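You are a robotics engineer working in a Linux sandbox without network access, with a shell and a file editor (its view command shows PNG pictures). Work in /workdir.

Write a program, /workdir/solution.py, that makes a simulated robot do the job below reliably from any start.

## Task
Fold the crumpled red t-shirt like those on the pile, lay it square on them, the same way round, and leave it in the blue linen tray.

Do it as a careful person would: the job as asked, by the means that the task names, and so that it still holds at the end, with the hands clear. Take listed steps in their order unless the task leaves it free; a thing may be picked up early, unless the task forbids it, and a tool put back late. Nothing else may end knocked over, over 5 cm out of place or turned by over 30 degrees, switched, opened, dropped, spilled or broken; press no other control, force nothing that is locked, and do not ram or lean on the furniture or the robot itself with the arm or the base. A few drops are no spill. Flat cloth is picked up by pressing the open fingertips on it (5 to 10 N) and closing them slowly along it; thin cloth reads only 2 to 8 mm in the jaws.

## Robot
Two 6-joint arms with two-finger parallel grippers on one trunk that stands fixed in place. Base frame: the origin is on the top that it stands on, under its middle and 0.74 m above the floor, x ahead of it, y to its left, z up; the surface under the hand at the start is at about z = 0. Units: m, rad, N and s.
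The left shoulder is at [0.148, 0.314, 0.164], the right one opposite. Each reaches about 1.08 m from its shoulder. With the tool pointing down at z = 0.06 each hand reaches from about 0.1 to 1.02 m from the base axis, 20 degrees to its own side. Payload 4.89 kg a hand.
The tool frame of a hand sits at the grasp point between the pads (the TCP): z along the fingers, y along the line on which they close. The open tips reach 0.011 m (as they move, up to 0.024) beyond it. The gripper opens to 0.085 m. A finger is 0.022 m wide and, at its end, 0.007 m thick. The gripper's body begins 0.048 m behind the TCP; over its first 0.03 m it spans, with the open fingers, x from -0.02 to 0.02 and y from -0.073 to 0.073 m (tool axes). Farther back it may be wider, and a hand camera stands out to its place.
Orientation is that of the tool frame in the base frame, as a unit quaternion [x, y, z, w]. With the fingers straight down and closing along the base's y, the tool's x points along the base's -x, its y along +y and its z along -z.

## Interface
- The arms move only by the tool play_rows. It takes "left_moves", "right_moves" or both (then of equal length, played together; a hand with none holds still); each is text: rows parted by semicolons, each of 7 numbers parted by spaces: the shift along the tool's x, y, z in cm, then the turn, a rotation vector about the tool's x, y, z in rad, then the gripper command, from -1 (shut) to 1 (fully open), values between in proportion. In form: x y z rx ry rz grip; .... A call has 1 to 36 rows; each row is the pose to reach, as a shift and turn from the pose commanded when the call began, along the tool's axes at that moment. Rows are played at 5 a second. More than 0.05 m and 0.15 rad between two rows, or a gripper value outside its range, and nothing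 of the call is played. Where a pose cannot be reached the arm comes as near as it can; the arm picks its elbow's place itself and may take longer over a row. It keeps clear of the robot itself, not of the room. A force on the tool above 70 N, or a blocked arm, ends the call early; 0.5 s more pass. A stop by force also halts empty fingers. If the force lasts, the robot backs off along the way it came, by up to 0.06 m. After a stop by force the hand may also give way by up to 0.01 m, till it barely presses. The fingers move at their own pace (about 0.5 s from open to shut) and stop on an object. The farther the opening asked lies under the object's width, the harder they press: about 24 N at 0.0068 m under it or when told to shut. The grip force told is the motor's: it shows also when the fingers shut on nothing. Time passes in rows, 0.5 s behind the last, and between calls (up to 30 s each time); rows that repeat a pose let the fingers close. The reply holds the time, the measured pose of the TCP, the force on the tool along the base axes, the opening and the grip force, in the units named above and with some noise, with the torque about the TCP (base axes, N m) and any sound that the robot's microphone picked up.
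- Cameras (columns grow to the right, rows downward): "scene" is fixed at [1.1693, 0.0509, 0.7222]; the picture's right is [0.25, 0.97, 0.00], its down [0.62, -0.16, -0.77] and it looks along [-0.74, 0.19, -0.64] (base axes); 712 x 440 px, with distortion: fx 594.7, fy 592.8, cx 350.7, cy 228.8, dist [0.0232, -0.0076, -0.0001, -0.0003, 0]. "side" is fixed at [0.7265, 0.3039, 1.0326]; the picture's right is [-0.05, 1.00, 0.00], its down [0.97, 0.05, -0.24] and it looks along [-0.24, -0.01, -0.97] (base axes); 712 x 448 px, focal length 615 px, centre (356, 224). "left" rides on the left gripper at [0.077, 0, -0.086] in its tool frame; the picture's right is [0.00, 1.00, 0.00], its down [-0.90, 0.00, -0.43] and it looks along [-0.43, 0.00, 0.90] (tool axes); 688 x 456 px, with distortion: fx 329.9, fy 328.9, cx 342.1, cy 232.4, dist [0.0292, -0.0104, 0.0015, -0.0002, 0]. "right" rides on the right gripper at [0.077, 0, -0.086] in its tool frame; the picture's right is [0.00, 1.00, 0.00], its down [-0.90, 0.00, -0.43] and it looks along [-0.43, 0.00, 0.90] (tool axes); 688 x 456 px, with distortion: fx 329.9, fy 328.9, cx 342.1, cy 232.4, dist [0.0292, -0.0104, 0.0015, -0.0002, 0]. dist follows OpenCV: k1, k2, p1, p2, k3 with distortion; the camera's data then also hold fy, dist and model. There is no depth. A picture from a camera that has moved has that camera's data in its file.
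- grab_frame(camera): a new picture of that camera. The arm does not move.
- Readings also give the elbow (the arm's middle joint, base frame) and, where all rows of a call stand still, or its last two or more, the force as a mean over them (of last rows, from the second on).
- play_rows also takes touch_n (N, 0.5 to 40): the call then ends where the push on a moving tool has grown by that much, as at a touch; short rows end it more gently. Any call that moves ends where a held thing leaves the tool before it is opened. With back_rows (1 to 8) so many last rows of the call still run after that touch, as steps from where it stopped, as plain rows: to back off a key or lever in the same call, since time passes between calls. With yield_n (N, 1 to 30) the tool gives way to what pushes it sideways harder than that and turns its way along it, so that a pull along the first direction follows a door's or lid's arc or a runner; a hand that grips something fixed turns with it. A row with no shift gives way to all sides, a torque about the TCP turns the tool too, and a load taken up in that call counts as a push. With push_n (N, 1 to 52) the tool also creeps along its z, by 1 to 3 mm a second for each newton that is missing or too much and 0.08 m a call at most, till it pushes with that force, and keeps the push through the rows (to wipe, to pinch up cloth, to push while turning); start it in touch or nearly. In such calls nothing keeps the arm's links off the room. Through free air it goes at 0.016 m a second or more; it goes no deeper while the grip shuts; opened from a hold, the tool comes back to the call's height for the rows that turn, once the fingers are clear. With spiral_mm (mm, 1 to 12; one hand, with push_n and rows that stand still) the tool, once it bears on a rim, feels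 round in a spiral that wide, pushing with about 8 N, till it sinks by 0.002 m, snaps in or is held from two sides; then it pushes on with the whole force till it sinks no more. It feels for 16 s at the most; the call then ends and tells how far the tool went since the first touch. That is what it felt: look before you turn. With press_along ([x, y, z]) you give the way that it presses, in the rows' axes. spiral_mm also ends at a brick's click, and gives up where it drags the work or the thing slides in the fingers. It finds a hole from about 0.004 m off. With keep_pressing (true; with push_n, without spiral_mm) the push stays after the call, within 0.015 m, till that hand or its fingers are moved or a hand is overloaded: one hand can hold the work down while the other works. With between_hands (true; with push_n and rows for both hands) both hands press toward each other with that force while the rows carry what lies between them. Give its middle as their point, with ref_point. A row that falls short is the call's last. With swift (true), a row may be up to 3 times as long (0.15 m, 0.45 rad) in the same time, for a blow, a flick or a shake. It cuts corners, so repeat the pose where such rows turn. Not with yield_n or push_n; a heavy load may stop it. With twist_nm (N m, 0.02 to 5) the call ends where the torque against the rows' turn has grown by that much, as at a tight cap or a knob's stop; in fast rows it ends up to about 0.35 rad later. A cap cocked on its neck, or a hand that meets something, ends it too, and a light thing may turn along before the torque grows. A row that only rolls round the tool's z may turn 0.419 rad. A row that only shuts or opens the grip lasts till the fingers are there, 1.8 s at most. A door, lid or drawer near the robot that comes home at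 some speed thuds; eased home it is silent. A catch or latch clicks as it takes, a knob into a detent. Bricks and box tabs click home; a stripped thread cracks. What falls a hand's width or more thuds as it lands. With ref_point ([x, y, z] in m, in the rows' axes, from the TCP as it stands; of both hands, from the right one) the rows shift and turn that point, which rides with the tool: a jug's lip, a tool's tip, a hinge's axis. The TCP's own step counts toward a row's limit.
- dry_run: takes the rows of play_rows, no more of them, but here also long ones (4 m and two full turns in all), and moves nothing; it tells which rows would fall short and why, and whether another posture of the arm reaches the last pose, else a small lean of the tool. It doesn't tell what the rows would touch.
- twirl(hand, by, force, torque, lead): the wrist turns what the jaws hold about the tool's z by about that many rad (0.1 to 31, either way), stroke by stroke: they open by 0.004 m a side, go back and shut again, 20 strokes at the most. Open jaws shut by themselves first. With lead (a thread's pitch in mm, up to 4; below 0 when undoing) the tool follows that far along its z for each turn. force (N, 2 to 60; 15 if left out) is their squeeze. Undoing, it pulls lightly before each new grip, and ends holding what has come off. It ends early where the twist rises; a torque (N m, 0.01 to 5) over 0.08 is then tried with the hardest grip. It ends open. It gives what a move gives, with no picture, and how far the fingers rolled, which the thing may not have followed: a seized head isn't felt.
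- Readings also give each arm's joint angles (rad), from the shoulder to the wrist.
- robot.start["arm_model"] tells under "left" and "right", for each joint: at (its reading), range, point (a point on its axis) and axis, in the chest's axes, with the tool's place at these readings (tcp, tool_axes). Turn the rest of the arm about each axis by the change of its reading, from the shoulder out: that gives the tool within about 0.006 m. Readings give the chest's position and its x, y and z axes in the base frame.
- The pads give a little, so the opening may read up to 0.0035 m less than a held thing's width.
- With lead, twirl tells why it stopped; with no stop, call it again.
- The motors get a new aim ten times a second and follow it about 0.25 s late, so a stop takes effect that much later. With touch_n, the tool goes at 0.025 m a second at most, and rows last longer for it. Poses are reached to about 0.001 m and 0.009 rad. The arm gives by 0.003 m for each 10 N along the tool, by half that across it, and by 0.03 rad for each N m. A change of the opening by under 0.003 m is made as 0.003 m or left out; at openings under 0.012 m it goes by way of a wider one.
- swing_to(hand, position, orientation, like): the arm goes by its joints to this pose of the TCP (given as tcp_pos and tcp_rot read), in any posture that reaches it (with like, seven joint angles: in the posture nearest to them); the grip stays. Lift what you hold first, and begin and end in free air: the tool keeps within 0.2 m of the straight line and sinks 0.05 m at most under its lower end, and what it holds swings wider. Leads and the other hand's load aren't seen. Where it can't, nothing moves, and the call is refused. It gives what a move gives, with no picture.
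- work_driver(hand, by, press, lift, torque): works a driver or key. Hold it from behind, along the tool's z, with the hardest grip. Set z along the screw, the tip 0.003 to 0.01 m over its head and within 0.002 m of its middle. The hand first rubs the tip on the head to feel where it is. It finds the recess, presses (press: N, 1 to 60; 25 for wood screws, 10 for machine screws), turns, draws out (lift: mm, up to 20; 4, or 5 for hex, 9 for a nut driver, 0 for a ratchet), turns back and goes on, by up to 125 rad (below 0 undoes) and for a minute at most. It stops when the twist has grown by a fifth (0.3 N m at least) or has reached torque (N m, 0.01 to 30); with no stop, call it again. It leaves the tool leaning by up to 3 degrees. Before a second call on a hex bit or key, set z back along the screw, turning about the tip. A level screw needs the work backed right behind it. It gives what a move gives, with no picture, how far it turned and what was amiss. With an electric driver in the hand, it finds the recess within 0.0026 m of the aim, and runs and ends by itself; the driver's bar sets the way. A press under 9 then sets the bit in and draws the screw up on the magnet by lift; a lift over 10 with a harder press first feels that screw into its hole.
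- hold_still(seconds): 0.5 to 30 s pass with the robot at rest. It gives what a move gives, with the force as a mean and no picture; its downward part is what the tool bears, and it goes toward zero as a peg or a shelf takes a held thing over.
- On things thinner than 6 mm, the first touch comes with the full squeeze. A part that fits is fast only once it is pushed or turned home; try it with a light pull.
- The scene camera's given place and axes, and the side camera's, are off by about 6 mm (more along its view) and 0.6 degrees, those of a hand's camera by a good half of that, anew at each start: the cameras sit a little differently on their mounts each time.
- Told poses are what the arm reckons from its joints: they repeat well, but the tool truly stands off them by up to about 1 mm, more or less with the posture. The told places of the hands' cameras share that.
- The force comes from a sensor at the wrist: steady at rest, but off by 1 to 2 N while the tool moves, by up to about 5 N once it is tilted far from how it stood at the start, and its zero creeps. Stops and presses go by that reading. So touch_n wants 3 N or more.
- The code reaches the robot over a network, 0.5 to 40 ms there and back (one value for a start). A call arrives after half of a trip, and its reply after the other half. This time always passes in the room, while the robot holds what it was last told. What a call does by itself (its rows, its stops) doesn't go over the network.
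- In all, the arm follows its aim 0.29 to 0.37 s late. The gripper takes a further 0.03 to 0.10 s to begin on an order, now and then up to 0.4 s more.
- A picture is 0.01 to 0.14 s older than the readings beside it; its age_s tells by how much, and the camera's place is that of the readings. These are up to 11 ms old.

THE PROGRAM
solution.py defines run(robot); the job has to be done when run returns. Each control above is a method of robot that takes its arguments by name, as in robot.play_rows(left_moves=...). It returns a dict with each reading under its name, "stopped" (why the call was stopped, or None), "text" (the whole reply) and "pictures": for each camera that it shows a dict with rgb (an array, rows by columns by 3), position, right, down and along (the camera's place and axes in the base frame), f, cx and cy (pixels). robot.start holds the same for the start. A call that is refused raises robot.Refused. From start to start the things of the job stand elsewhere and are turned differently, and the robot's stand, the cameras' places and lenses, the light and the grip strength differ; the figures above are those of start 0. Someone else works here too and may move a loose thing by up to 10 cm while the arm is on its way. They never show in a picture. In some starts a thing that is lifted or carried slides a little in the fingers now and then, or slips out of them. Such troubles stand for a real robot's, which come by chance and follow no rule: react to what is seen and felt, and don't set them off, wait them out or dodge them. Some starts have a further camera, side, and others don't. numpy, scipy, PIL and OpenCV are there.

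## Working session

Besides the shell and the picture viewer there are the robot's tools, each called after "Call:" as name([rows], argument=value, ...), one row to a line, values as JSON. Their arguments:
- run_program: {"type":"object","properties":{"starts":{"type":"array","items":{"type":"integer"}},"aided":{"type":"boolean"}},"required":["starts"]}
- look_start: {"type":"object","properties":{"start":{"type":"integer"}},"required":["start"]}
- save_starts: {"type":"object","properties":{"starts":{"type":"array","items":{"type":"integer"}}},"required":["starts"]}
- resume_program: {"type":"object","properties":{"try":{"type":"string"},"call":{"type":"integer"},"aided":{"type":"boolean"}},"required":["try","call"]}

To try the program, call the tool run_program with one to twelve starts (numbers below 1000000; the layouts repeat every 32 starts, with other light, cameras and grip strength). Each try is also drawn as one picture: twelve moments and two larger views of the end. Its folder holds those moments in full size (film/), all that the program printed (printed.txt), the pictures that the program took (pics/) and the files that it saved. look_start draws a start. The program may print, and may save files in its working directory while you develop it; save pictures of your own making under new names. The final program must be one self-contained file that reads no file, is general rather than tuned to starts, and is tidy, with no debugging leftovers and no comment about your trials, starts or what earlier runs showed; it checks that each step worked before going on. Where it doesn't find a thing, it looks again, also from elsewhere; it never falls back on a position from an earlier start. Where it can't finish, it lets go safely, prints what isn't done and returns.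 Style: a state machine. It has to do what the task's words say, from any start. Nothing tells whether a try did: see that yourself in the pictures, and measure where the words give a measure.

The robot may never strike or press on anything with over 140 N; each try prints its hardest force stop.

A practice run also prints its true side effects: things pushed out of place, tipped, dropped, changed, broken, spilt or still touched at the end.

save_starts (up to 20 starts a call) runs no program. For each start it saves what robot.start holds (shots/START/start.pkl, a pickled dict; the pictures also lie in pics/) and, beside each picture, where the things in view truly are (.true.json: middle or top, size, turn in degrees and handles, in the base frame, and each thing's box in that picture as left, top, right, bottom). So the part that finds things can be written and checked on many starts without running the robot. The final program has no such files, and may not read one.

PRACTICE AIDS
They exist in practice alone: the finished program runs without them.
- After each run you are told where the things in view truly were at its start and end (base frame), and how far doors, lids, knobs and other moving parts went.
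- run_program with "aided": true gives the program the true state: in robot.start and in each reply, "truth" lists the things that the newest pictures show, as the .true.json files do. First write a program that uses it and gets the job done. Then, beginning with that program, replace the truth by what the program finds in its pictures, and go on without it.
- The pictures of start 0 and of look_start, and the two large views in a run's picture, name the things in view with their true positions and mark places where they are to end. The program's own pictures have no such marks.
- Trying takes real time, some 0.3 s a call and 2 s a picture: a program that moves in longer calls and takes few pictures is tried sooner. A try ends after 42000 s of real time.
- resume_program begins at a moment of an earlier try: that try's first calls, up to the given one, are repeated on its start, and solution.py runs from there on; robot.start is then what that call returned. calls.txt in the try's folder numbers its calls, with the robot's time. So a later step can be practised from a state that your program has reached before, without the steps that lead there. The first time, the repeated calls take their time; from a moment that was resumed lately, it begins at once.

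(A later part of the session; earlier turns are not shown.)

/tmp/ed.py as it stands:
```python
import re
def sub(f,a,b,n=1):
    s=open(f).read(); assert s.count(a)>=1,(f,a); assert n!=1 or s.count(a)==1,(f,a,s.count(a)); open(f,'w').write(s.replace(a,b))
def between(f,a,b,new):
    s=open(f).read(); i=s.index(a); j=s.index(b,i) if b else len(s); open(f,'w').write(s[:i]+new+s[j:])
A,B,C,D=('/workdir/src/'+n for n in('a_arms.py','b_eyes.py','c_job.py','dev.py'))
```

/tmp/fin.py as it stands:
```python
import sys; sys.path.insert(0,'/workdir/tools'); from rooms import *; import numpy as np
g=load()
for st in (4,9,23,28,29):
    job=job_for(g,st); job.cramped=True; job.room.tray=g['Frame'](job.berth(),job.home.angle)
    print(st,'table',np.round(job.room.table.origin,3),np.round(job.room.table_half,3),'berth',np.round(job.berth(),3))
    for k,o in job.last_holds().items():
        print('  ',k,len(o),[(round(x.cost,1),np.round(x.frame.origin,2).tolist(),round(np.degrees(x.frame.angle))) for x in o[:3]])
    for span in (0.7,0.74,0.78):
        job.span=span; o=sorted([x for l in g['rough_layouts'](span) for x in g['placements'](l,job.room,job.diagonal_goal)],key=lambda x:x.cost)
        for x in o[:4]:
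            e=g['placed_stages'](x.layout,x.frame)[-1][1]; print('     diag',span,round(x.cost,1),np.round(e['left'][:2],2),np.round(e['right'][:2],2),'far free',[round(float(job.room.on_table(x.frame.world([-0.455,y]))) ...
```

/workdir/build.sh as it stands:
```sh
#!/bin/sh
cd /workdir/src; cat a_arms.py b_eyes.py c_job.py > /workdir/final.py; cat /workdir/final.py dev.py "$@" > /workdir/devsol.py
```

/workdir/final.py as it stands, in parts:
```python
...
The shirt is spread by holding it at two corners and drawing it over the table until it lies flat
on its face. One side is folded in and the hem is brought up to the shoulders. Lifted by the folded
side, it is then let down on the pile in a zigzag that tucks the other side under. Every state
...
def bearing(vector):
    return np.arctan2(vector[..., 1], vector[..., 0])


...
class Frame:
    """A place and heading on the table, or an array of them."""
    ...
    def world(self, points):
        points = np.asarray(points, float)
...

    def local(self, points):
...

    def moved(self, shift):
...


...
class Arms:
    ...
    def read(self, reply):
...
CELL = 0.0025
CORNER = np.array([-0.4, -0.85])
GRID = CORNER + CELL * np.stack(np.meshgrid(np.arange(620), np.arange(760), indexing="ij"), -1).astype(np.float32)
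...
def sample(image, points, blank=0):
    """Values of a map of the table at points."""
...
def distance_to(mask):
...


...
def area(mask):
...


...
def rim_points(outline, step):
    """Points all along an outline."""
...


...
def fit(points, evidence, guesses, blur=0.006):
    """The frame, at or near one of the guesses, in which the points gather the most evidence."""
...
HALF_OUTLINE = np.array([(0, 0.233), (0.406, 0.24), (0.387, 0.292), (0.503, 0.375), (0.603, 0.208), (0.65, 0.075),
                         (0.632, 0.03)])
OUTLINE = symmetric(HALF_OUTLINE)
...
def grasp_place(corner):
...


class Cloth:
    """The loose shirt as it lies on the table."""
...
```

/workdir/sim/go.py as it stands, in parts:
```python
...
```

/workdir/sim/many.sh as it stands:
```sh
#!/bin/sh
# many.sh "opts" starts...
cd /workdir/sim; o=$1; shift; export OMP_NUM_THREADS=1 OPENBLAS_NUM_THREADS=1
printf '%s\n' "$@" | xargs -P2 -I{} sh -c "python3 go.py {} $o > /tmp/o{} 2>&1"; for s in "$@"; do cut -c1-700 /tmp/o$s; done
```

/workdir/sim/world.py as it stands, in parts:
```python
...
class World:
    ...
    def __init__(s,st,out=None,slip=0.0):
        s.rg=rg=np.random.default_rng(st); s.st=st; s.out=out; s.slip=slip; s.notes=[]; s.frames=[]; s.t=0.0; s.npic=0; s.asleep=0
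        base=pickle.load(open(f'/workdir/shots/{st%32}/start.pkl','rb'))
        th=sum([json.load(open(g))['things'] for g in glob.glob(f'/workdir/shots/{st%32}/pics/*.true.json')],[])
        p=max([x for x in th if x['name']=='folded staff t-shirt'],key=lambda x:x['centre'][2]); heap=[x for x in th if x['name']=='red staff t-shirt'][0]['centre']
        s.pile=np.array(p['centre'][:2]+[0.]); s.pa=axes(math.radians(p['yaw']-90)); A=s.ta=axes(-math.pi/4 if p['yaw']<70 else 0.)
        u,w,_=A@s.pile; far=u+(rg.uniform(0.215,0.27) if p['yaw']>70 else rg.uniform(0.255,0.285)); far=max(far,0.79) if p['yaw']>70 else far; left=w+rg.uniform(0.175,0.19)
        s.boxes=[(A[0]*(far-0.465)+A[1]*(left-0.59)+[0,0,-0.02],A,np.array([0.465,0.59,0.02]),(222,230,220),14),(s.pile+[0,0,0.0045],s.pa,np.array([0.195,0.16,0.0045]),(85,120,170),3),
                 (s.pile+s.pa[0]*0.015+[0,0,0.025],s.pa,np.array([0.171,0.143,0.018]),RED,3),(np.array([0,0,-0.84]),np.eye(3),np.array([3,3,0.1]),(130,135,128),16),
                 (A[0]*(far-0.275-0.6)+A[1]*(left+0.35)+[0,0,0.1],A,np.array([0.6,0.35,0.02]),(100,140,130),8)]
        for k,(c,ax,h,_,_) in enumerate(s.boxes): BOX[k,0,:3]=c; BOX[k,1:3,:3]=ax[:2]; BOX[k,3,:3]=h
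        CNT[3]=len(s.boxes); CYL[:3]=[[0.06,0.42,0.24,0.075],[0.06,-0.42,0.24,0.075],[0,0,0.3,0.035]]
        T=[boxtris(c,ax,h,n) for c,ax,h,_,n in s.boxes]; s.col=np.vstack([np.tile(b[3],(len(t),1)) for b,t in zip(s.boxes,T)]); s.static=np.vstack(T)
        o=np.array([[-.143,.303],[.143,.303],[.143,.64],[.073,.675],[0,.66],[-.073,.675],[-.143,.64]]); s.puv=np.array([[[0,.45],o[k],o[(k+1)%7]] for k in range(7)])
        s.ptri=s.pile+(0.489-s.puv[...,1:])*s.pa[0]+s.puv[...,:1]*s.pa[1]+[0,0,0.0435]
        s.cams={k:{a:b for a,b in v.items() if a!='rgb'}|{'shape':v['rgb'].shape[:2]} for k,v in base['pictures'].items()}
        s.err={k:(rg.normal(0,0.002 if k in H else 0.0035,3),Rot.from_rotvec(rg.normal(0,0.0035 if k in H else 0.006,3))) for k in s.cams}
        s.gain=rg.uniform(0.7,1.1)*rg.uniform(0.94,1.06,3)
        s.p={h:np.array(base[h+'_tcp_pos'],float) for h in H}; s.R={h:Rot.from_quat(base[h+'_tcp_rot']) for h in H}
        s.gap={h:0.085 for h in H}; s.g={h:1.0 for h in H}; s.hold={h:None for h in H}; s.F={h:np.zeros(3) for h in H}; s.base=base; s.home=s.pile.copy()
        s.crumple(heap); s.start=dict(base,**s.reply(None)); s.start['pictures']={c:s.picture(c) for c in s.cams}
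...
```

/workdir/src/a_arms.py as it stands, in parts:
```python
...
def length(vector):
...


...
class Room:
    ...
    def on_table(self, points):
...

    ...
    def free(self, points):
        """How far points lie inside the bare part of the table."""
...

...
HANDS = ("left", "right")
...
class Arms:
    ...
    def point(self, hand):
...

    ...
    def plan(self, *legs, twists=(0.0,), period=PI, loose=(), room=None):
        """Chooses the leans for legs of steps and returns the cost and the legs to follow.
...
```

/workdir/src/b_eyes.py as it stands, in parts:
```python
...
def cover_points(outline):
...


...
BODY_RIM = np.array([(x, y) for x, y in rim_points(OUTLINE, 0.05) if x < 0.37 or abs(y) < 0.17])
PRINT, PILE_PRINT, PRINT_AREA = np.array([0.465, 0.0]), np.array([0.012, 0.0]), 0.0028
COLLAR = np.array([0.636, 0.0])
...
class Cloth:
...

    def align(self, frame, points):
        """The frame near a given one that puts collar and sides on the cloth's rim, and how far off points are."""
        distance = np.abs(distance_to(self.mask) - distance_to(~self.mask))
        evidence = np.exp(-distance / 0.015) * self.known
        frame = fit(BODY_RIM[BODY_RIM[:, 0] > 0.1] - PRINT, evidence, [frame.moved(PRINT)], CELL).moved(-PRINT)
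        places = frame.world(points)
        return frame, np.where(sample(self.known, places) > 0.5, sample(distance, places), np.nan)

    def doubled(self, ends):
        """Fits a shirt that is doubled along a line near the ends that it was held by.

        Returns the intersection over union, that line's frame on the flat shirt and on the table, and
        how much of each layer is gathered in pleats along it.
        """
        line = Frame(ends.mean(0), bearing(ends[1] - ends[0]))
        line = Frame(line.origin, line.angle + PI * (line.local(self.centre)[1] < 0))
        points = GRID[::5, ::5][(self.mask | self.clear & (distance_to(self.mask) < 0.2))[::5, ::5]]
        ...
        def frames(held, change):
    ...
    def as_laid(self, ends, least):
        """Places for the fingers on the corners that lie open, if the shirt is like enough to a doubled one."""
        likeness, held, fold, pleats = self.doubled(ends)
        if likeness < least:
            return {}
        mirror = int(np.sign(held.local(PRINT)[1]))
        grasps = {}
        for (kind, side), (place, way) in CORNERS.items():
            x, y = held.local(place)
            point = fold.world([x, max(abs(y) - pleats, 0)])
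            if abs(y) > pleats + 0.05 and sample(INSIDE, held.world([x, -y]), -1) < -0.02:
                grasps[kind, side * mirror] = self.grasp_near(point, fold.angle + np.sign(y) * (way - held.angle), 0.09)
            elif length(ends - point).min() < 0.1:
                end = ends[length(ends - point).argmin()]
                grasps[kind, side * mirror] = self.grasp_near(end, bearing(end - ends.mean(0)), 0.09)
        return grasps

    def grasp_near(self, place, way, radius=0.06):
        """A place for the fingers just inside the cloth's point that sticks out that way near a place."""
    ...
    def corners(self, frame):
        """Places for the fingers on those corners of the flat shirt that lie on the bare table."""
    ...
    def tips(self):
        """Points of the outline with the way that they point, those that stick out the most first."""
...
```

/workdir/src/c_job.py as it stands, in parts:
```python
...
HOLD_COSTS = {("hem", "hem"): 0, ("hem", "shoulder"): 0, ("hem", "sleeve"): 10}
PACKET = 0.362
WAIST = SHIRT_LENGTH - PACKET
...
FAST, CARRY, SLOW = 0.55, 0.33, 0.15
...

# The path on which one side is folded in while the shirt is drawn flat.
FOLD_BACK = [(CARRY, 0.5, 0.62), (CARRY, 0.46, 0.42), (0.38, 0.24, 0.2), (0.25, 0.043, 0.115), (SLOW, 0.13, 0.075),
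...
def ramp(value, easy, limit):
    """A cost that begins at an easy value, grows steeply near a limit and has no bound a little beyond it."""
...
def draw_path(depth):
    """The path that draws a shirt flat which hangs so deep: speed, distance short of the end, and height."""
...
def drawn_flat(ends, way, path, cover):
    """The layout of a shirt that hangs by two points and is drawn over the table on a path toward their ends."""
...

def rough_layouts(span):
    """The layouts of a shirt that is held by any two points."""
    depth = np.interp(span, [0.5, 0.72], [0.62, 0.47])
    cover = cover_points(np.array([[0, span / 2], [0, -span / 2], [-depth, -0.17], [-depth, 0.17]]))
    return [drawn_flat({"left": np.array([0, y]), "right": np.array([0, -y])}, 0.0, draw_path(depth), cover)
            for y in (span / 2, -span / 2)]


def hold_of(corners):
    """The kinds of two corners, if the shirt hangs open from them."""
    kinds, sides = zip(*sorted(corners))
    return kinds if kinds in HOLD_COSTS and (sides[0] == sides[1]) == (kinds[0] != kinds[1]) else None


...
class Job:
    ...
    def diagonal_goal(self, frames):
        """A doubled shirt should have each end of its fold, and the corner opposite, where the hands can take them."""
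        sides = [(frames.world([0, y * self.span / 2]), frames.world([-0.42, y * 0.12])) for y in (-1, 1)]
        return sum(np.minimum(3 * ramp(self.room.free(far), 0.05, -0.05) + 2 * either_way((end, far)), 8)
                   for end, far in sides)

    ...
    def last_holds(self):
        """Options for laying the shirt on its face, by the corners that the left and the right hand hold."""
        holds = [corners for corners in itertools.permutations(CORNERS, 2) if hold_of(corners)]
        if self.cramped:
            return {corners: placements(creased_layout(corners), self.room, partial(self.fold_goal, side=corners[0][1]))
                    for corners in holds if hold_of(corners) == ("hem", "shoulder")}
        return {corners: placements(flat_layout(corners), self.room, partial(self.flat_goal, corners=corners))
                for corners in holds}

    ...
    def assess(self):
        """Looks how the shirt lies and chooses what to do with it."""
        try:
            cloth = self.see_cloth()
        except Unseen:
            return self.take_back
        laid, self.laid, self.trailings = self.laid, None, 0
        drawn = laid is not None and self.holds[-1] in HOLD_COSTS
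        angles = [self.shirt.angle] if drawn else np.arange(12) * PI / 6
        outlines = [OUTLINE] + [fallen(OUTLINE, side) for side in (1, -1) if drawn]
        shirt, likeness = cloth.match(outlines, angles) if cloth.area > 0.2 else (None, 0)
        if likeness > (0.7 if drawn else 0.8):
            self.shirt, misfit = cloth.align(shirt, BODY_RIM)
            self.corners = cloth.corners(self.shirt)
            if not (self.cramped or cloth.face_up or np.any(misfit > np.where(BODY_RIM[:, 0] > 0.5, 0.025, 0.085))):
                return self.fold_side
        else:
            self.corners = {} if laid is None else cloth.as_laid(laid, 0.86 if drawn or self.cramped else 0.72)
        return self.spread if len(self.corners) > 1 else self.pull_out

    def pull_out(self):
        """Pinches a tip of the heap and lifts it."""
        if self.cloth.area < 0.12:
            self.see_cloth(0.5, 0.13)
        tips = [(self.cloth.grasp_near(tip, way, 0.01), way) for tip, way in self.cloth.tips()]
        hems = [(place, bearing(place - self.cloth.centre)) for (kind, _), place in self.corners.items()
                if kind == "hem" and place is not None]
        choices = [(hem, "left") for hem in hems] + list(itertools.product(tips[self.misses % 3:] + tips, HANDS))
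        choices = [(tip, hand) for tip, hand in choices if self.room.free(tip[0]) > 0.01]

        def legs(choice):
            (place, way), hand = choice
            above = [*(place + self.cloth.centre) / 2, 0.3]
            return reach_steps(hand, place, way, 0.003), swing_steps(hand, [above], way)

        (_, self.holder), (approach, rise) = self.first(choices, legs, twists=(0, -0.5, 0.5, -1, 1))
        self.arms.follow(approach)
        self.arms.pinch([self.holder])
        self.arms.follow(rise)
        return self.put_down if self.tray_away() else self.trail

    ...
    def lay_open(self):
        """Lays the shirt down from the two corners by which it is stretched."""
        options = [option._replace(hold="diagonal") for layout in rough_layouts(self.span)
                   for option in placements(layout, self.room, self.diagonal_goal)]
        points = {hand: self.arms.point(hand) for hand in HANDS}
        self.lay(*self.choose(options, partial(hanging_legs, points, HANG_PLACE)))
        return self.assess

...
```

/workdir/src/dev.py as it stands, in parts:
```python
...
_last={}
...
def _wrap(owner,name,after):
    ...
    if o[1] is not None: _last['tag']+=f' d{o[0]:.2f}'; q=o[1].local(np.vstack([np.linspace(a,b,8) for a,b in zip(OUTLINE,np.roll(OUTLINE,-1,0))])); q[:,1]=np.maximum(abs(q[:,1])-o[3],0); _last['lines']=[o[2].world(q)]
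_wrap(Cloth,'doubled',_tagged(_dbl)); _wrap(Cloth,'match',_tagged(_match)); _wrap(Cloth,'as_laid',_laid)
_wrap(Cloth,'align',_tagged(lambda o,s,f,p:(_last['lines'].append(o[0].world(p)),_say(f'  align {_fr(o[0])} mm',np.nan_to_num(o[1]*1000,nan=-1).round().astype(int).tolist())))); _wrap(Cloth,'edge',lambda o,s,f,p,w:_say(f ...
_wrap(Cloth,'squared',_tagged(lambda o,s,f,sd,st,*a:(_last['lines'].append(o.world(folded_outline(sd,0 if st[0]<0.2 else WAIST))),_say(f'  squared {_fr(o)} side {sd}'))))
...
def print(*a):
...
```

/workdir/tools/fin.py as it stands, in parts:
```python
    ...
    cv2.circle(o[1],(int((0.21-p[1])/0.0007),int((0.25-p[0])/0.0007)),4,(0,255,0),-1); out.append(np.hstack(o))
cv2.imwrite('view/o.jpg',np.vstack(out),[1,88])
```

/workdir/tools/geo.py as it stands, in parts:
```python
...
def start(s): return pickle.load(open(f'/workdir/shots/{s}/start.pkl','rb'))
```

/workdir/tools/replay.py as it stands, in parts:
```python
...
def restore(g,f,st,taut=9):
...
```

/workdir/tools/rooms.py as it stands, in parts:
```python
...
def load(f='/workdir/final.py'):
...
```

```bash
cd /workdir; for r in runs/005_* runs/004_* runs/003_*; do echo $r $(grep -oE "\] [0-9]+s t=[0-9.]+" $r/printed.txt | tail -1); done; for r in runs/01[0-7]_*; do echo $r $(tail -1 $r/log.txt | cut -c1-30); done
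```

```text
runs/005_start0 ] 2028s t=38.7
runs/005_start1 ] 2345s t=46.0
runs/005_start12 ] 1620s t=27.6
runs/005_start13 ] 2259s t=40.6
runs/005_start17 ] 1405s t=21.1
runs/005_start18 ] 1358s t=24.9
runs/005_start2 ] 1781s t=32.9
runs/005_start25 ] 1674s t=26.9
runs/005_start26 ] 1017s t=25.7
runs/005_start3 ] 2398s t=46.5
runs/005_start7 ] 1158s t=25.2
runs/005_start8 ] 2360s t=46.0
runs/004_start13
runs/004_start18
runs/004_start8
runs/003_start18
runs/010_start12
runs/011_start3
runs/012_start0 5357s t=240.4 #122 END
runs/012_start21 4550s t=205.9 #110 END
runs/012_start3 4295s t=194.7 #102 END
runs/012_start7 4443s t=176.8 #87 END
runs/013_start11 9832s t=261.2 #134 END
runs/013_start13 11492s t=319.3 #156 END
runs/013_start7 8881s t=227.3 #117 END
runs/013_start8 8982s t=242.9 #124 END
runs/014_start33 7196s t=194.2 #108 END
runs/014_start34 7383s t=227.3 #118 END
runs/014_start37 10490s t=317.2 #149 END
runs/014_start46 6777s t=208.8 #106 END
runs/015_start38 6622s t=247.9 #125 END
runs/015_start42 5882s t=215.6 #108 END
runs/015_start47 7190s t=259.0 #124 END
runs/015_start48 7530s t=272.2 #128 END
runs/016_start41 9005s t=401.3 #223 END
runs/016_start50 6541s t=251.3 #124 END
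runs/016_start51 8178s t=258.0 #114 END
runs/016_start56 7200s t=266.7 #134 END
runs/017_start36 6612s t=257.6 #145 END
runs/017_start49 5088s t=237.1 #112 END
runs/017_start52 5759s t=243.0 #127 END
runs/017_start57 6156s t=260.3 #124 ENDtail: cannot open 'runs/010_start12/log.txt' for reading: No such file or directory
tail: cannot open 'runs/011_start3/log.txt' for reading: No such file or directory
```

```bash
cd /workdir; cat > /tmp/flap.py <<'E'
import glob,re,pickle,numpy as np,cv2,sys
sys.path.insert(0,'/workdir'); from final import *
import final as F
LINE=Frame(HALF_OUTLINE[0], bearing(HALF_OUTLINE[3]*[1,-1]-HALF_OUTLINE[0]))
FL=np.array([p for p in rim_points(OUTLINE,0.02) if LINE.local(p)[1]>float(sys.argv[1])])
def px(p): return ((np.asarray(p)[...,:2]-CORNER)/CELL)[...,::-1].round().astype(np.int32)
ims=[]
for run in sorted(glob.glob('runs/01[2-7]_*')):
    log=open(run+'/log.txt').read()
    for m in re.finditer(r'#(\d+) STATE lay_open',log):
        rest=log[m.end():]; st=list(re.finditer(r'#(\d+) STATE (\w+)',rest))
        if len(st)<2 or st[0][2]!='assess': continue
        A=pickle.load(open(f'{run}/s{int(st[0][1]):03d}_assess.pkl','rb')); S=pickle.load(open(f'{run}/s{int(st[1][1]):03d}_{st[1][2]}.pkl','rb'))
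        ends=A['job']['laid']; c=Cloth.__new__(Cloth); c.__dict__.update(S['cloth']); d=re.search(r'doubled iou (\S+)',rest[:st[1].start()])
        distance=np.abs(distance_to(c.mask)-distance_to(~c.mask)); ev=np.exp(-distance/0.015)*c.known; res=[]
        for hem,sl in (ends,ends[::-1]):
            line=Frame(hem,bearing(sl-hem)); side=int(np.sign(line.local(c.centre)[1])); P=FL*[1,side]; mid=P.mean(0)
            gs=[Frame(line.world([x,-side*y]),line.angle-side*LINE.angle).moved(mid-HALF_OUTLINE[0]*[1,side]) for y in (0.0,0.07) for x in (-0.02,0.03)]
            f=fit(P-mid,ev,gs,CELL).moved(-mid); pl=f.world(P); k=sample(c.known,pl)>0.5; mis=sample(distance,pl)
            res.append((1-sample(ev,pl).mean(),mis[k].mean(),k.mean(),f,P,side,hem))
        res.sort(key=lambda r:r[0]); e,mm,k,f,P,side,hem=res[0]
        print(run,m[1],d and d[1],[(round(float(r[0]),2),round(float(r[1]),4),round(float(r[2]),2)) for r in res],np.round(f.local(hem)*[1,side]-HALF_OUTLINE[0],3),c.face_up,round(area(c.print),4))
        im=np.zeros((*GRID.shape[:2],3),np.uint8); im[c.known]=200; im[c.mask]=(60,60,160); im[c.print]=(0,220,255)
        for p in px(f.world(P)): cv2.circle(im,tuple(map(int,p)),2,(255,120,0),-1)
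        cv2.circle(im,tuple(map(int,px(f.world(grasp_place(('shoulder',side)))))),4,(0,255,0),-1); cv2.circle(im,tuple(map(int,px(hem))),4,(0,255,0),-1)
        cx,cy=px(c.centre); im=np.pad(im,((200,200),(200,200),(0,0)))[cy+200-170:cy+200+170,cx+200-170:cx+200+170][::-1,::-1].copy(); im=cv2.resize(im,(250,250),interpolation=cv2.INTER_AREA)
        cv2.putText(im,f'{run[5:8]}_{run[14:]} {e:.2f} {mm:.4f}',(3,14),0,0.45,(0,128,0),2); ims.append(im)
cols=7; ims+=[ims[0]*0]*(-len(ims)%cols); cv2.imwrite('view/o.jpg',np.vstack([np.hstack(ims[i:i+cols]) for i in range(0,len(ims),cols)]))
E
python3 /tmp/flap.py 0.26
```

```text
runs/012_start0 51 0.921 [(0.28, 0.0053, 1.0), (0.51, 0.0325, 1.0)] [0.04  0.089] False 0.0
runs/012_start21 39 0.915 [(0.28, 0.0055, 1.0), (0.67, 0.0319, 1.0)] [0.05  0.053] False 0.0
runs/012_start3 26 0.919 [(0.3, 0.0064, 1.0), (0.7, 0.0301, 1.0)] [0.014 0.02 ] True 0.0027
runs/012_start7 39 0.897 [(0.34, 0.0092, 1.0), (0.69, 0.0337, 1.0)] [0.02  0.097] True 0.0021
runs/013_start11 39 0.909 [(0.34, 0.0067, 1.0), (0.52, 0.0307, 1.0)] [0.075 0.068] False 0.0
runs/013_start13 39 0.894 [(0.33, 0.0069, 1.0), (0.68, 0.0342, 1.0)] [0.088 0.081] False 0.0
runs/013_start7 26 0.906 [(0.31, 0.0062, 1.0), (0.66, 0.032, 1.0)] [0.017 0.048] True 0.0027
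runs/013_start8 26 0.821 [(0.52, 0.0186, 1.0), (0.65, 0.0409, 1.0)] [ 0.013 -0.061] False 0.0
runs/014_start33 26 0.925 [(0.33, 0.0064, 0.98), (0.67, 0.03, 0.95)] [0.02  0.028] True 0.003
runs/014_start34 39 0.784 [(0.56, 0.0188, 1.0), (0.58, 0.0197, 1.0)] [0.103 0.184] True 0.0021
runs/014_start37 26 0.618 [(0.6, 0.0259, 1.0), (0.61, 0.0214, 0.84)] [0.42  0.155] False 0.0
runs/014_start37 55 0.785 [(0.52, 0.025, 1.0), (0.52, 0.0243, 1.0)] [0.459 0.245] False 0.0
runs/014_start46 39 0.920 [(0.29, 0.0056, 1.0), (0.51, 0.0328, 1.0)] [0.019 0.047] True 0.0031
runs/015_start38 26 0.810 [(0.52, 0.0182, 1.0), (0.66, 0.0294, 1.0)] [-0.012 -0.001] False 0.0
runs/015_start42 39 0.907 [(0.31, 0.0061, 1.0), (0.54, 0.0336, 1.0)] [0.038 0.064] True 0.003
runs/015_start47 39 0.899 [(0.29, 0.0054, 1.0), (0.51, 0.0318, 1.0)] [0.053 0.119] False 0.0
runs/015_start48 43 0.909 [(0.34, 0.0071, 1.0), (0.53, 0.0322, 1.0)] [0.005 0.033] True 0.0032
runs/016_start41 38 None [(0.38, 0.0055, 0.86), (0.45, 0.0113, 0.98)] [0.097 0.023] True 0.0031
runs/016_start41 150 0.854 [(0.48, 0.0235, 0.93), (0.57, 0.0299, 0.95)] [-0.007  0.047] True 0.0016
runs/016_start50 39 0.888 [(0.3, 0.006, 1.0), (0.53, 0.0296, 1.0)] [0.037 0.082] False 0.0
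runs/016_start51 26 0.886 [(0.44, 0.0253, 1.0), (0.62, 0.03, 1.0)] [0.063 0.116] False 0.0
runs/016_start51 95 0.800 [(0.59, 0.0209, 1.0), (0.66, 0.0274, 1.0)] [0.241 0.189] False 0.0
runs/016_start56 52 0.896 [(0.36, 0.0079, 1.0), (0.68, 0.04, 1.0)] [0.048 0.026] False 0.0
runs/017_start36 51 0.730 [(0.49, 0.0175, 1.0), (0.6, 0.0218, 1.0)] [0.2   0.089] False 0.0
runs/017_start36 83 0.916 [(0.62, 0.0192, 1.0), (0.68, 0.0391, 1.0)] [0.058 0.15 ] True 0.0032
runs/017_start36 109 0.691 [(0.51, 0.0224, 1.0), (0.58, 0.0278, 0.95)] [0.008 0.125] True 0.0015
runs/017_start36 135 0.734 [(0.57, 0.0189, 1.0), (0.6, 0.0223, 1.0)] [0.314 0.266] False 0.0
runs/017_start49 26 0.922 [(0.34, 0.0088, 1.0), (0.69, 0.0304, 1.0)] [0.019 0.017] True 0.0026
runs/017_start52 55 0.924 [(0.29, 0.0057, 1.0), (0.67, 0.032, 1.0)] [0.027 0.016] True 0.0031
runs/017_start57 39 0.905 [(0.31, 0.0062, 1.0), (0.67, 0.0318, 1.0)] [0.009 0.048] True 0.0023
```

View /workdir/view/o.jpg

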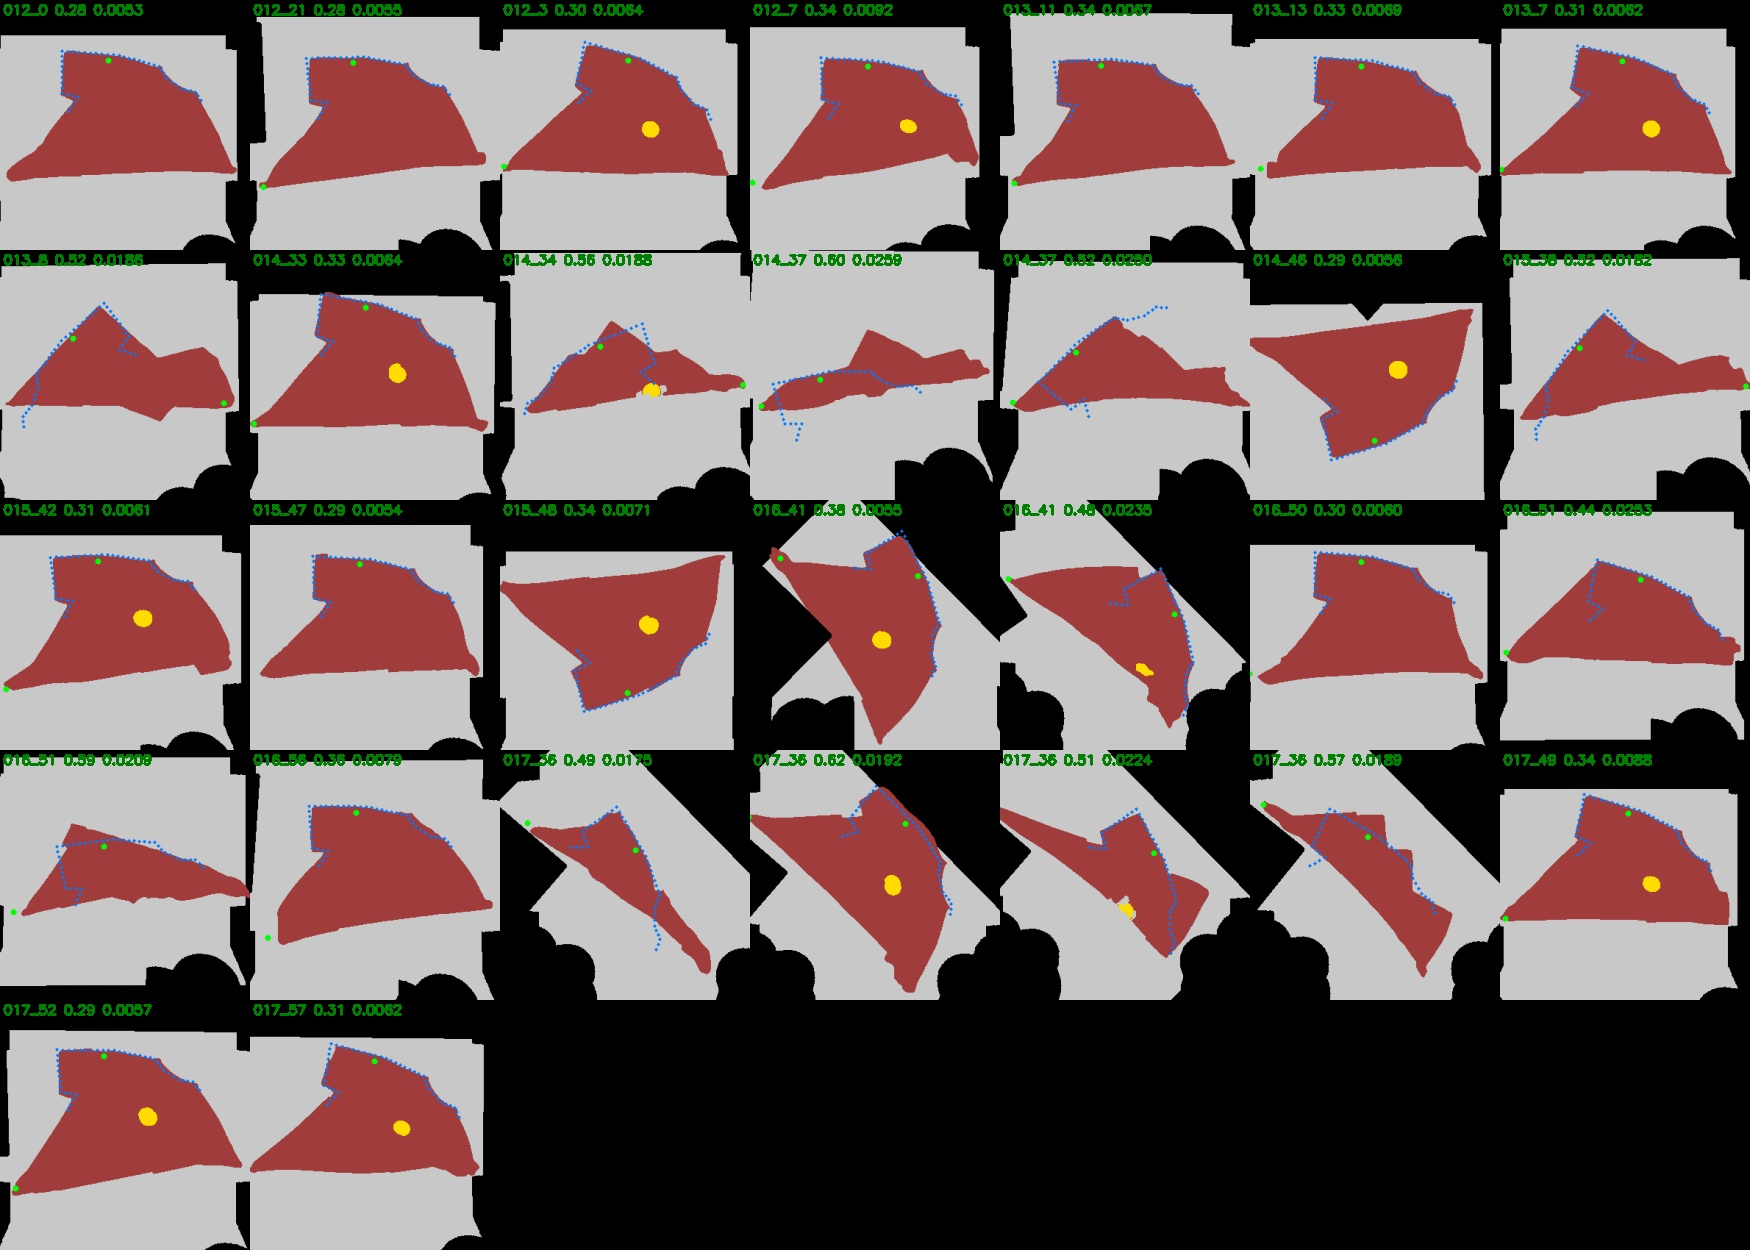

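```bash
cd /workdir; cat > /tmp/e2.py <<'E'
exec(open('/tmp/ed.py').read())
sub(B,'''PRINT, PILE_PRINT,''','''# The line from a hem corner to the opposite sleeve, and the part of the rim that hangs lowest from it.
BIAS = Frame(HALF_OUTLINE[0], bearing(HALF_OUTLINE[3] * [1, -1] - HALF_OUTLINE[0]))
FLAP_RIM = np.array([point for point in rim_points(OUTLINE, 0.02) if BIAS.local(point)[1] > 0.26])
PRINT, PILE_PRINT,''')
between(B,'    def align(self','    def doubled(self','''    def align(self, guesses, anchors, points):
        """The frame near some guesses that puts anchors on the cloth's rim, and how far off that rim points are."""
        distance = np.abs(distance_to(self.mask) - distance_to(~self.mask))
        evidence, middle = np.where(self.known, np.exp(-distance / 0.015), 0.4), anchors.mean(0)
        frame = fit(anchors - middle, evidence, [guess.moved(middle) for guess in guesses], CELL).moved(-middle)
        places = frame.world(points)
        return frame, np.where(sample(self.known, places) > 0.5, sample(distance, places), np.nan)

''')
sub(B,'''                end = ends[length(ends - point).argmin()]
                grasps[kind, side * mirror] = self.grasp_near(end, bearing(end - ends.mean(0)), 0.09)
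        return grasps
''','''                grasps[kind, side * mirror] = self.grasp_end(ends, length(ends - point).argmin())
        return grasps

    def open_flap(self, ends):
        """Places for the fingers, if the side that hung between a hem corner and the opposite sleeve lies open."""
        found = []
        for k in (0, 1):
            line = Frame(ends[k], bearing(ends[1 - k] - ends[k]))
            side = int(np.sign(line.local(self.centre)[1]))
            rim, corner = FLAP_RIM * [1, side], BIAS.origin * [1, side]
            guesses = [Frame(line.world([x, -side * y]), line.angle - side * BIAS.angle).moved(-corner)
                       for x in (-0.02, 0.03) for y in (0.06, 0.13, 0.2)]
            frame, misfit = self.align(guesses, rim, rim)
            found.append((np.nan_to_num(misfit, nan=0.016).mean(), k, side, frame))
        misfit, k, side, frame = min(found)
        if misfit > 0.012:
            return {}
        return {("hem", side): self.grasp_end(ends, k), ("sleeve", -side): self.grasp_end(ends, 1 - k),
                **{(kind, side): frame.world(grasp_place((kind, side))) for kind in ("shoulder", "sleeve")}}

    def grasp_end(self, ends, k):
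        """A place for the fingers on one of the two ends that the shirt was laid down by."""
        return self.grasp_near(ends[k], bearing(ends[k] - ends[1 - k]), 0.09)
''')
sub(C,'cloth.align(shirt, BODY_RIM)','cloth.align([shirt], BODY_RIM[BODY_RIM[:, 0] > 0.1], BODY_RIM)')
sub(C,'''        else:
            self.corners = {} if laid is None else cloth.as_laid(laid, 0.86 if drawn or self.cramped else 0.72)
''','''        elif laid is None:
            self.corners = {}
        else:
            self.corners = cloth.open_flap(laid) if self.cramped else cloth.as_laid(laid, 0.86 if drawn else 0.72)
            self.corners = self.corners or {("end", 0): cloth.grasp_end(laid, 1)}
''')
between(C,'        hems = [(place, bearing','        choices = [(tip, hand) for','''        mirror = -1 if self.cloth.face_up else 1
        known = [(self.corners.get((kind, side * mirror)), hand) for kind, side, hand in LIFTS]
        choices = [((place, bearing(place - self.cloth.centre)), hand) for place, hand in known if place is not None]
        choices += itertools.product(tips[self.misses % 3:] + tips, HANDS)
''')
sub(C,'''PACKET = 0.362''','''# The best corners to lift the shirt by, named as they lie when it is on its face, each with its hand.
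LIFTS = [("sleeve", 1, "right"), ("hem", -1, "left"), ("hem", 1, "left"), ("end", 0, "right")]
PACKET = 0.362''')
sub(C,'''# The path on which one side is folded in''','''# The path that lays only the lowest part of the shirt flat, where room is short.
SHORT_DRAW = [(CARRY, 0.42, 0.51), (CARRY, 0.23, 0.37), (0.25, 0, 0.23), (0.25, 0.002, 0.11), (SLOW, 0.035, 0.045),
              (SLOW, 0.05, 0.012)]
# The path on which one side is folded in''')
between(C,'def rough_layouts(','def hold_of(','''def rough_layouts(span, short):
    """The layouts of a shirt that is held by any two points."""
    depth = 0.35 if short else np.interp(span, [0.5, 0.72], [0.62, 0.47])
    path = SHORT_DRAW if short else draw_path(depth)
    cover = cover_points(np.array([[0, span / 2], [0, -span / 2], [-depth, -0.17], [-depth, 0.17]]))
    return [drawn_flat({"left": np.array([0, y]), "right": np.array([0, -y])}, 0.0, path, cover)
            for y in (span / 2, -span / 2)]


''')
sub(C,'rough_layouts(self.span)','rough_layouts(self.span, self.cramped)')
sub(C,'''        sides = [(frames.world([0, y * self.span / 2]), frames.world([-0.42, y * 0.12])) for y in (-1, 1)]''','''        depth = 0.31 if self.cramped else 0.42
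        sides = [(frames.world([0, y * self.span / 2]), frames.world([-depth, y * 0.12])) for y in (-1, 1)]''')
sub(D,"lambda o,s,f,p:(_last['lines'].append(o[0].world(p)),","lambda o,s,f,an,p:(_last['lines'].append(o[0].world(p)),")
sub(D,"_wrap(Cloth,'as_laid',_laid)","_wrap(Cloth,'as_laid',_laid); _wrap(Cloth,'open_flap',_laid)")
E
python3 /tmp/e2.py; ./build.sh; sed -i "s/g\['rough_layouts'\](span)/g['rough_layouts'](span,True)/; s/-0.455/-0.33/" /tmp/fin.py; python3 /tmp/fin.py | grep -v "('"; grep -h "  table" runs/016_start41/log.txt runs/017_start36/log.txt runs/00[6-9]*start4/log.txt
```

```text
4 table [0.118 0.127] [0.465 0.59 ] berth [0.297 0.572]
     diag 0.7 11.7 [0.53 0.37] [ 0.11 -0.19] far free [0.022, 0.014]
     diag 0.7 12.4 [0.55 0.37] [ 0.13 -0.19] far free [0.008, 0.0]
     diag 0.7 13.2 [0.51 0.39] [ 0.09 -0.17] far free [0.05, 0.043]
     diag 0.7 13.8 [0.47 0.35] [ 0.05 -0.21] far free [0.05, 0.043]
     diag 0.74 13.7 [0.51 0.38] [ 0.06 -0.21] far free [0.047, 0.039]
     diag 0.74 14.9 [0.51 0.4 ] [ 0.06 -0.19] far free [0.061, 0.053]
     diag 0.74 15.5 [0.49 0.38] [ 0.04 -0.21] far free [0.061, 0.053]
     diag 0.74 16.1 [0.59 0.34] [ 0.07 -0.18] far free [-0.001, -0.001]
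     diag 0.78 16.5 [0.52 0.4 ] [ 0.05 -0.22] far free [0.046, 0.038]
     diag 0.78 17.3 [0.52 0.42] [ 0.05 -0.2 ] far free [0.06, 0.052]
     diag 0.78 18.1 [0.61 0.39] [ 0.06 -0.16] far free [0.026, 0.026]
     diag 0.78 18.4 [0.59 0.35] [ 0.04 -0.2 ] far free [0.012, 0.012]
9 table [0.153 0.174] [0.465 0.59 ] berth [0.316 0.592]
     diag 0.7 10.5 [0.57 0.41] [ 0.15 -0.15] far free [0.013, 0.005]
     diag 0.7 11.3 [0.53 0.39] [ 0.11 -0.17] far free [0.027, 0.019]
     diag 0.7 11.8 [0.53 0.37] [ 0.11 -0.19] far free [0.013, 0.005]
     diag 0.7 12.0 [0.51 0.37] [ 0.09 -0.19] far free [0.027, 0.019]
     diag 0.74 11.5 [0.57 0.42] [ 0.12 -0.17] far free [0.023, 0.015]
     diag 0.74 11.8 [0.59 0.42] [ 0.14 -0.17] far free [0.009, 0.001]
     diag 0.74 13.0 [0.59 0.4 ] [ 0.14 -0.19] far free [-0.005, -0.013]
     diag 0.74 13.9 [0.55 0.38] [ 0.1  -0.21] far free [0.009, 0.001]
     diag 0.78 13.3 [0.56 0.44] [ 0.09 -0.18] far free [0.037, 0.029]
     diag 0.78 13.7 [0.54 0.42] [ 0.07 -0.2 ] far free [0.037, 0.029]
     diag 0.78 15.0 [0.52 0.42] [ 0.05 -0.2 ] far free [0.051, 0.043]
     diag 0.78 16.1 [0.63 0.37] [ 0.08 -0.18] far free [-0.011, -0.011]
23 table [0.116 0.141] [0.465 0.59 ] berth [0.297 0.572]
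     diag 0.7 12.7 [0.53 0.39] [ 0.11 -0.17] far free [0.025, 0.017]
     diag 0.7 12.9 [0.55 0.39] [ 0.13 -0.17] far free [0.011, 0.003]
     diag 0.7 14.2 [0.55 0.37] [ 0.13 -0.19] far free [-0.003, -0.011]
     diag 0.7 14.8 [0.47 0.37] [ 0.05 -0.19] far free [0.053, 0.045]
     diag 0.74 13.9 [0.53 0.4 ] [ 0.08 -0.19] far free [0.035, 0.027]
     diag 0.74 14.4 [0.53 0.38] [ 0.08 -0.21] far free [0.021, 0.013]
     diag 0.74 15.7 [0.55 0.38] [ 0.1  -0.21] far free [0.007, -0.001]
     diag 0.74 16.7 [0.61 0.36] [ 0.09 -0.16] far free [-0.013, -0.013]
     diag 0.78 16.6 [0.52 0.4 ] [ 0.05 -0.22] far free [0.035, 0.027]
     diag 0.78 17.1 [0.61 0.35] [ 0.06 -0.2 ] far free [-0.013, -0.013]
     diag 0.78 17.7 [0.61 0.37] [ 0.06 -0.18] far free [0.001, 0.001]
     diag 0.78 19.1 [0.59 0.33] [ 0.04 -0.22] far free [-0.013, -0.013]
28 table [0.154 0.174] [0.465 0.59 ] berth [0.31  0.586]
     diag 0.7 10.4 [0.57 0.41] [ 0.15 -0.15] far free [0.013, 0.006]
     diag 0.7 11.3 [0.53 0.39] [ 0.11 -0.17] far free [0.028, 0.02]
     diag 0.7 11.8 [0.59 0.43] [ 0.17 -0.13] far free [0.013, 0.006]
     diag 0.7 12.0 [0.51 0.37] [ 0.09 -0.19] far free [0.028, 0.02]
     diag 0.74 11.4 [0.57 0.42] [ 0.12 -0.17] far free [0.024, 0.016]
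     diag 0.74 11.7 [0.57 0.4 ] [ 0.12 -0.19] far free [0.01, 0.002]
     diag 0.74 12.9 [0.59 0.4 ] [ 0.14 -0.19] far free [-0.004, -0.012]
     diag 0.74 13.9 [0.55 0.38] [ 0.1  -0.21] far free [0.01, 0.002]
     diag 0.78 13.1 [0.56 0.44] [ 0.09 -0.18] far free [0.037, 0.03]
     diag 0.78 13.7 [0.54 0.42] [ 0.07 -0.2 ] far free [0.037, 0.03]
     diag 0.78 14.9 [0.52 0.42] [ 0.05 -0.2 ] far free [0.052, 0.044]
     diag 0.78 16.1 [0.63 0.37] [ 0.08 -0.18] far free [-0.011, -0.011]
29 table [0.093 0.15 ] [0.465 0.59 ] berth [0.297 0.572]
     diag 0.7 14.5 [0.49 0.37] [ 0.07 -0.19] far free [0.016, 0.008]
     diag 0.7 15.6 [0.47 0.37] [ 0.05 -0.19] far free [0.03, 0.022]
     diag 0.7 16.4 [0.45 0.35] [ 0.03 -0.21] far free [0.03, 0.022]
     diag 0.7 17.0 [0.49 0.35] [ 0.07 -0.21] far free [0.002, -0.006]
     diag 0.74 15.8 [0.51 0.38] [ 0.06 -0.21] far free [0.012, 0.005]
     diag 0.74 16.9 [0.51 0.4 ] [ 0.06 -0.19] far free [0.026, 0.019]
     diag 0.74 18.6 [0.47 0.36] [ 0.02 -0.23] far free [0.026, 0.019]
     diag 0.74 19.3 [0.55 0.38] [ 0.1  -0.21] far free [-0.016, -0.024]
     diag 0.78 18.7 [0.52 0.4 ] [ 0.05 -0.22] far free [0.012, 0.004]
     diag 0.78 20.1 [0.59 0.37] [ 0.04 -0.18] far free [-0.008, -0.008]
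     diag 0.78 21.4 [0.5  0.38] [ 0.03 -0.24] far free [0.012, 0.004]
     diag 0.78 22.2 [0.48 0.38] [ 0.01 -0.24] far free [0.026, 0.018]
   23s t=  4.3 #5   table (0.157,0.242,314.6) [0.469, 0.536]
   22s t=  4.8 #5   table (0.200,0.169,-45.5) [0.432, 0.512]
   22s t=  4.1 #5   table (0.207,0.156,315.2) [0.427, 0.509]
```

```bash
cd /workdir; cat > /tmp/e3.py <<'E'
exec(open('/tmp/ed.py').read())
sub(C,'''        depth = 0.31 if self.cramped else 0.42
        sides = [(frames.world([0, y * self.span / 2]), frames.world([-depth, y * 0.12])) for y in (-1, 1)]''','''        if self.cramped:
            return 4 * ramp(self.room.free(frames.world([-0.31, 0])), 0.08, 0.02)
        sides = [(frames.world([0, y * self.span / 2]), frames.world([-0.42, y * 0.12])) for y in (-1, 1)]''')
E
python3 /tmp/e3.py; ./build.sh; cat > /tmp/fin2.py <<'E'
import sys; sys.path.insert(0,'/workdir/tools'); from replay import *; import glob
g=load()
for f,st in (('runs/016_start41/s038_lay_open.pkl',9),('runs/017_start36/s083_lay_open.pkl',4)):
    job,r,S=restore(g,f,st); print(st,job.room.tray.origin)
    for k,o in job.last_holds().items():
        print('  ',k,len(o),[(round(float(x.cost),1),np.round(x.frame.origin,2).tolist(),round(np.degrees(x.frame.angle))) for x in o[:3]])
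    for span in (0.72,0.76,0.795):
        job.span=span; o=sorted([x for l in g['rough_layouts'](span,True) for x in g['placements'](l,job.room,job.diagonal_goal)],key=lambda x:x.cost)
        pts={h:job.arms.point(h) for h in H}
        for x in o[:4]:
            try: job.arms.plan(*g['hanging_legs'](pts,g['HANG_PLACE'],x)); ok=1
            except g['NoWay']: ok=0
            e=g['placed_stages'](x.layout,x.frame)[-1][1]; print('     diag',span,round(x.cost,1),np.round(e['left'][:2],2),np.round(e['right'][:2],2),'far free',round(float(job.room.on_table(x.frame.world([-0.33,0]))),3),ok)
E
python3 /tmp/fin2.py; python3 /tmp/fin.py | grep "0.78 "
```

```text
9 [0.322 0.589]
   (('hem', 1), ('shoulder', 1)) 1 [(69.2, [0.63, 0.31], -142)]
   (('shoulder', 1), ('hem', 1)) 0 []
   (('hem', -1), ('shoulder', -1)) 7 [(38.4, [0.44, 0.28], -120), (42.0, [0.46, 0.28], -120), (46.3, [0.44, 0.24], -128)]
   (('shoulder', -1), ('hem', -1)) 2 [(84.2, [0.62, 0.34], -135), (95.1, [0.64, 0.36], -135)]
     diag 0.72 10.1 [0.72 0.35] [0.03 0.17] far free 0.086 1
     diag 0.72 10.7 [0.66 0.44] [-0.01  0.16] far free 0.132 1
     diag 0.72 10.9 [0.66 0.42] [-0.01  0.14] far free 0.118 1
     diag 0.72 11.1 [0.66 0.37] [-0.03  0.19] far free 0.143 0
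     diag 0.76 12.3 [0.7  0.38] [-0.03  0.18] far free 0.127 0
     diag 0.76 13.1 [0.68 0.38] [-0.05  0.18] far free 0.141 1
     diag 0.76 13.6 [0.68 0.29] [-0.07  0.19] far free 0.14 1
     diag 0.76 13.8 [0.7  0.27] [-0.05  0.17] far free 0.112 0
     diag 0.795 13.1 [0.74 0.3 ] [-0.05  0.19] far free 0.113 0
     diag 0.795 14.2 [0.74 0.28] [-0.05  0.17] far free 0.099 0
     diag 0.795 15.2 [-0.05  0.15] [0.74 0.26] far free 0.085 1
     diag 0.795 15.3 [0.76 0.28] [-0.03  0.17] far free 0.085 1
4 [0.291 0.557]
   (('hem', 1), ('shoulder', 1)) 2 [(52.4, [0.65, 0.29], -142), (63.1, [0.63, 0.29], -142)]
   (('shoulder', 1), ('hem', 1)) 0 []
   (('hem', -1), ('shoulder', -1)) 12 [(27.9, [0.52, 0.22], -128), (29.7, [0.54, 0.24], -128), (32.5, [0.42, 0.24], -120)]
   (('shoulder', -1), ('hem', -1)) 8 [(69.6, [0.64, 0.3], -135), (75.4, [0.64, 0.34], -135), (78.1, [0.64, 0.29], -142)]
     diag 0.72 5.9 [0.5  0.37] [ 0.07 -0.2 ] far free 0.037 1
     diag 0.72 7.4 [0.52 0.37] [ 0.09 -0.2 ] far free 0.023 1
     diag 0.72 8.0 [0.54 0.39] [ 0.11 -0.18] far free 0.024 1
     diag 0.72 9.6 [0.5  0.35] [ 0.07 -0.22] far free 0.023 1
     diag 0.76 8.0 [0.52 0.41] [ 0.05 -0.19] far free 0.05 1
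     diag 0.76 9.1 [0.5  0.39] [ 0.03 -0.21] far free 0.05 1
     diag 0.76 11.2 [0.5  0.37] [ 0.03 -0.23] far free 0.035 1
     diag 0.76 12.3 [0.56 0.41] [ 0.09 -0.19] far free 0.022 1
     diag 0.795 10.8 [0.53 0.4 ] [ 0.04 -0.23] far free 0.037 1
     diag 0.795 12.1 [0.55 0.42] [ 0.06 -0.21] far free 0.038 1
     diag 0.795 12.9 [0.59 0.4 ] [ 0.03 -0.16] far free 0.036 1
     diag 0.795 14.2 [-0.05  0.15] [0.74 0.26] far free 0.13 0
     diag 0.78 8.8 [0.52 0.4 ] [ 0.05 -0.22] far free [0.046, 0.038]
     diag 0.78 10.4 [0.59 0.37] [ 0.04 -0.18] far free [0.026, 0.026]
     diag 0.78 11.9 [0.5  0.38] [ 0.03 -0.24] far free [0.046, 0.038]
     diag 0.78 13.2 [0.75 0.18] [-0.03  0.18] far free [0.116, 0.158]
     diag 0.78 6.7 [0.54 0.42] [ 0.07 -0.2 ] far free [0.037, 0.029]
     diag 0.78 7.2 [0.52 0.42] [ 0.05 -0.2 ] far free [0.051, 0.043]
     diag 0.78 8.8 [0.56 0.42] [ 0.09 -0.2 ] far free [0.023, 0.015]
     diag 0.78 10.5 [0.58 0.46] [ 0.11 -0.16] far free [0.037, 0.029]
     diag 0.78 8.9 [0.52 0.42] [ 0.05 -0.2 ] far free [0.049, 0.041]
     diag 0.78 10.1 [0.54 0.42] [ 0.07 -0.2 ] far free [0.035, 0.027]
     diag 0.78 13.2 [0.54 0.44] [ 0.07 -0.18] far free [0.049, 0.041]
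     diag 0.78 13.5 [0.75 0.18] [-0.03  0.18] far free [0.105, 0.147]
     diag 0.78 6.5 [0.54 0.44] [ 0.07 -0.18] far free [0.052, 0.044]
     diag 0.78 7.0 [0.52 0.42] [ 0.05 -0.2 ] far free [0.052, 0.044]
     diag 0.78 8.7 [0.56 0.42] [ 0.09 -0.2 ] far free [0.023, 0.015]
     diag 0.78 10.2 [0.58 0.46] [ 0.11 -0.16] far free [0.037, 0.03]
     diag 0.78 13.6 [0.5 0.4] [ 0.03 -0.22] far free [0.026, 0.018]
     diag 0.78 14.6 [-0.06  0.15] [0.71 0.26] far free [0.097, 0.133]
     diag 0.78 14.7 [0.73 0.18] [-0.05  0.18] far free [0.096, 0.138]
     diag 0.78 15.4 [0.73 0.2 ] [-0.05  0.2 ] far free [0.11, 0.152]
```

```bash
cd /workdir; sed -i "s/left=w+rg.uniform(0.175,0.19)$/left=w+rg.uniform(0.175,0.19); far=0.407 if st%32==9 else far/" sim/world.py; grep -c "0.407" sim/world.py; time sim/many.sh "states=45 max_miss=4" 4 9
```

```text
1
4 189s t=349 (np.False_, 'tray 0.359 edges(near far right left) [-52.8  50.8  15.7  -9.1] fill 0.22 neck [0.636 0.041 0.163] up False top 0.316') []
   calibrate survey make_room assess pull_out trail take_far_end trail take_far_end lay_open assess pull_out trail take_far_end lay_open assess pull_out trail take_far_end lay_open assess pull_out trail take_far_end trail take_far_end trail take_far_end lay_open assess pull_out trail take_far_end trail take_far_end trail take_far_end lay_open assess pull_out trail take_far_end trail take_far_end trail
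9 184s t=342 (np.False_, 'tray 0.353 edges(near far right left) [-61.2  43.   35.9  -6.6] fill 0.31 neck [ 0.5   -0.009  0.002] up False top 0.048') [(70.3, 'HIT mast left -0.019')]
   calibrate survey make_room assess pull_out trail take_far_end trail take_far_end lay_open assess pull_out trail take_far_end lay_open assess pull_out trail take_far_end lay_open assess pull_out trail take_far_end lay_open assess pull_out trail take_far_end lay_open assess pull_out trail take_far_end lay_open assess pull_out trail take_far_end trail take_far_end trail take_far_end lay_open assess
real	3m10.683s
user	6m7.624s
sys	0m1.724s
```

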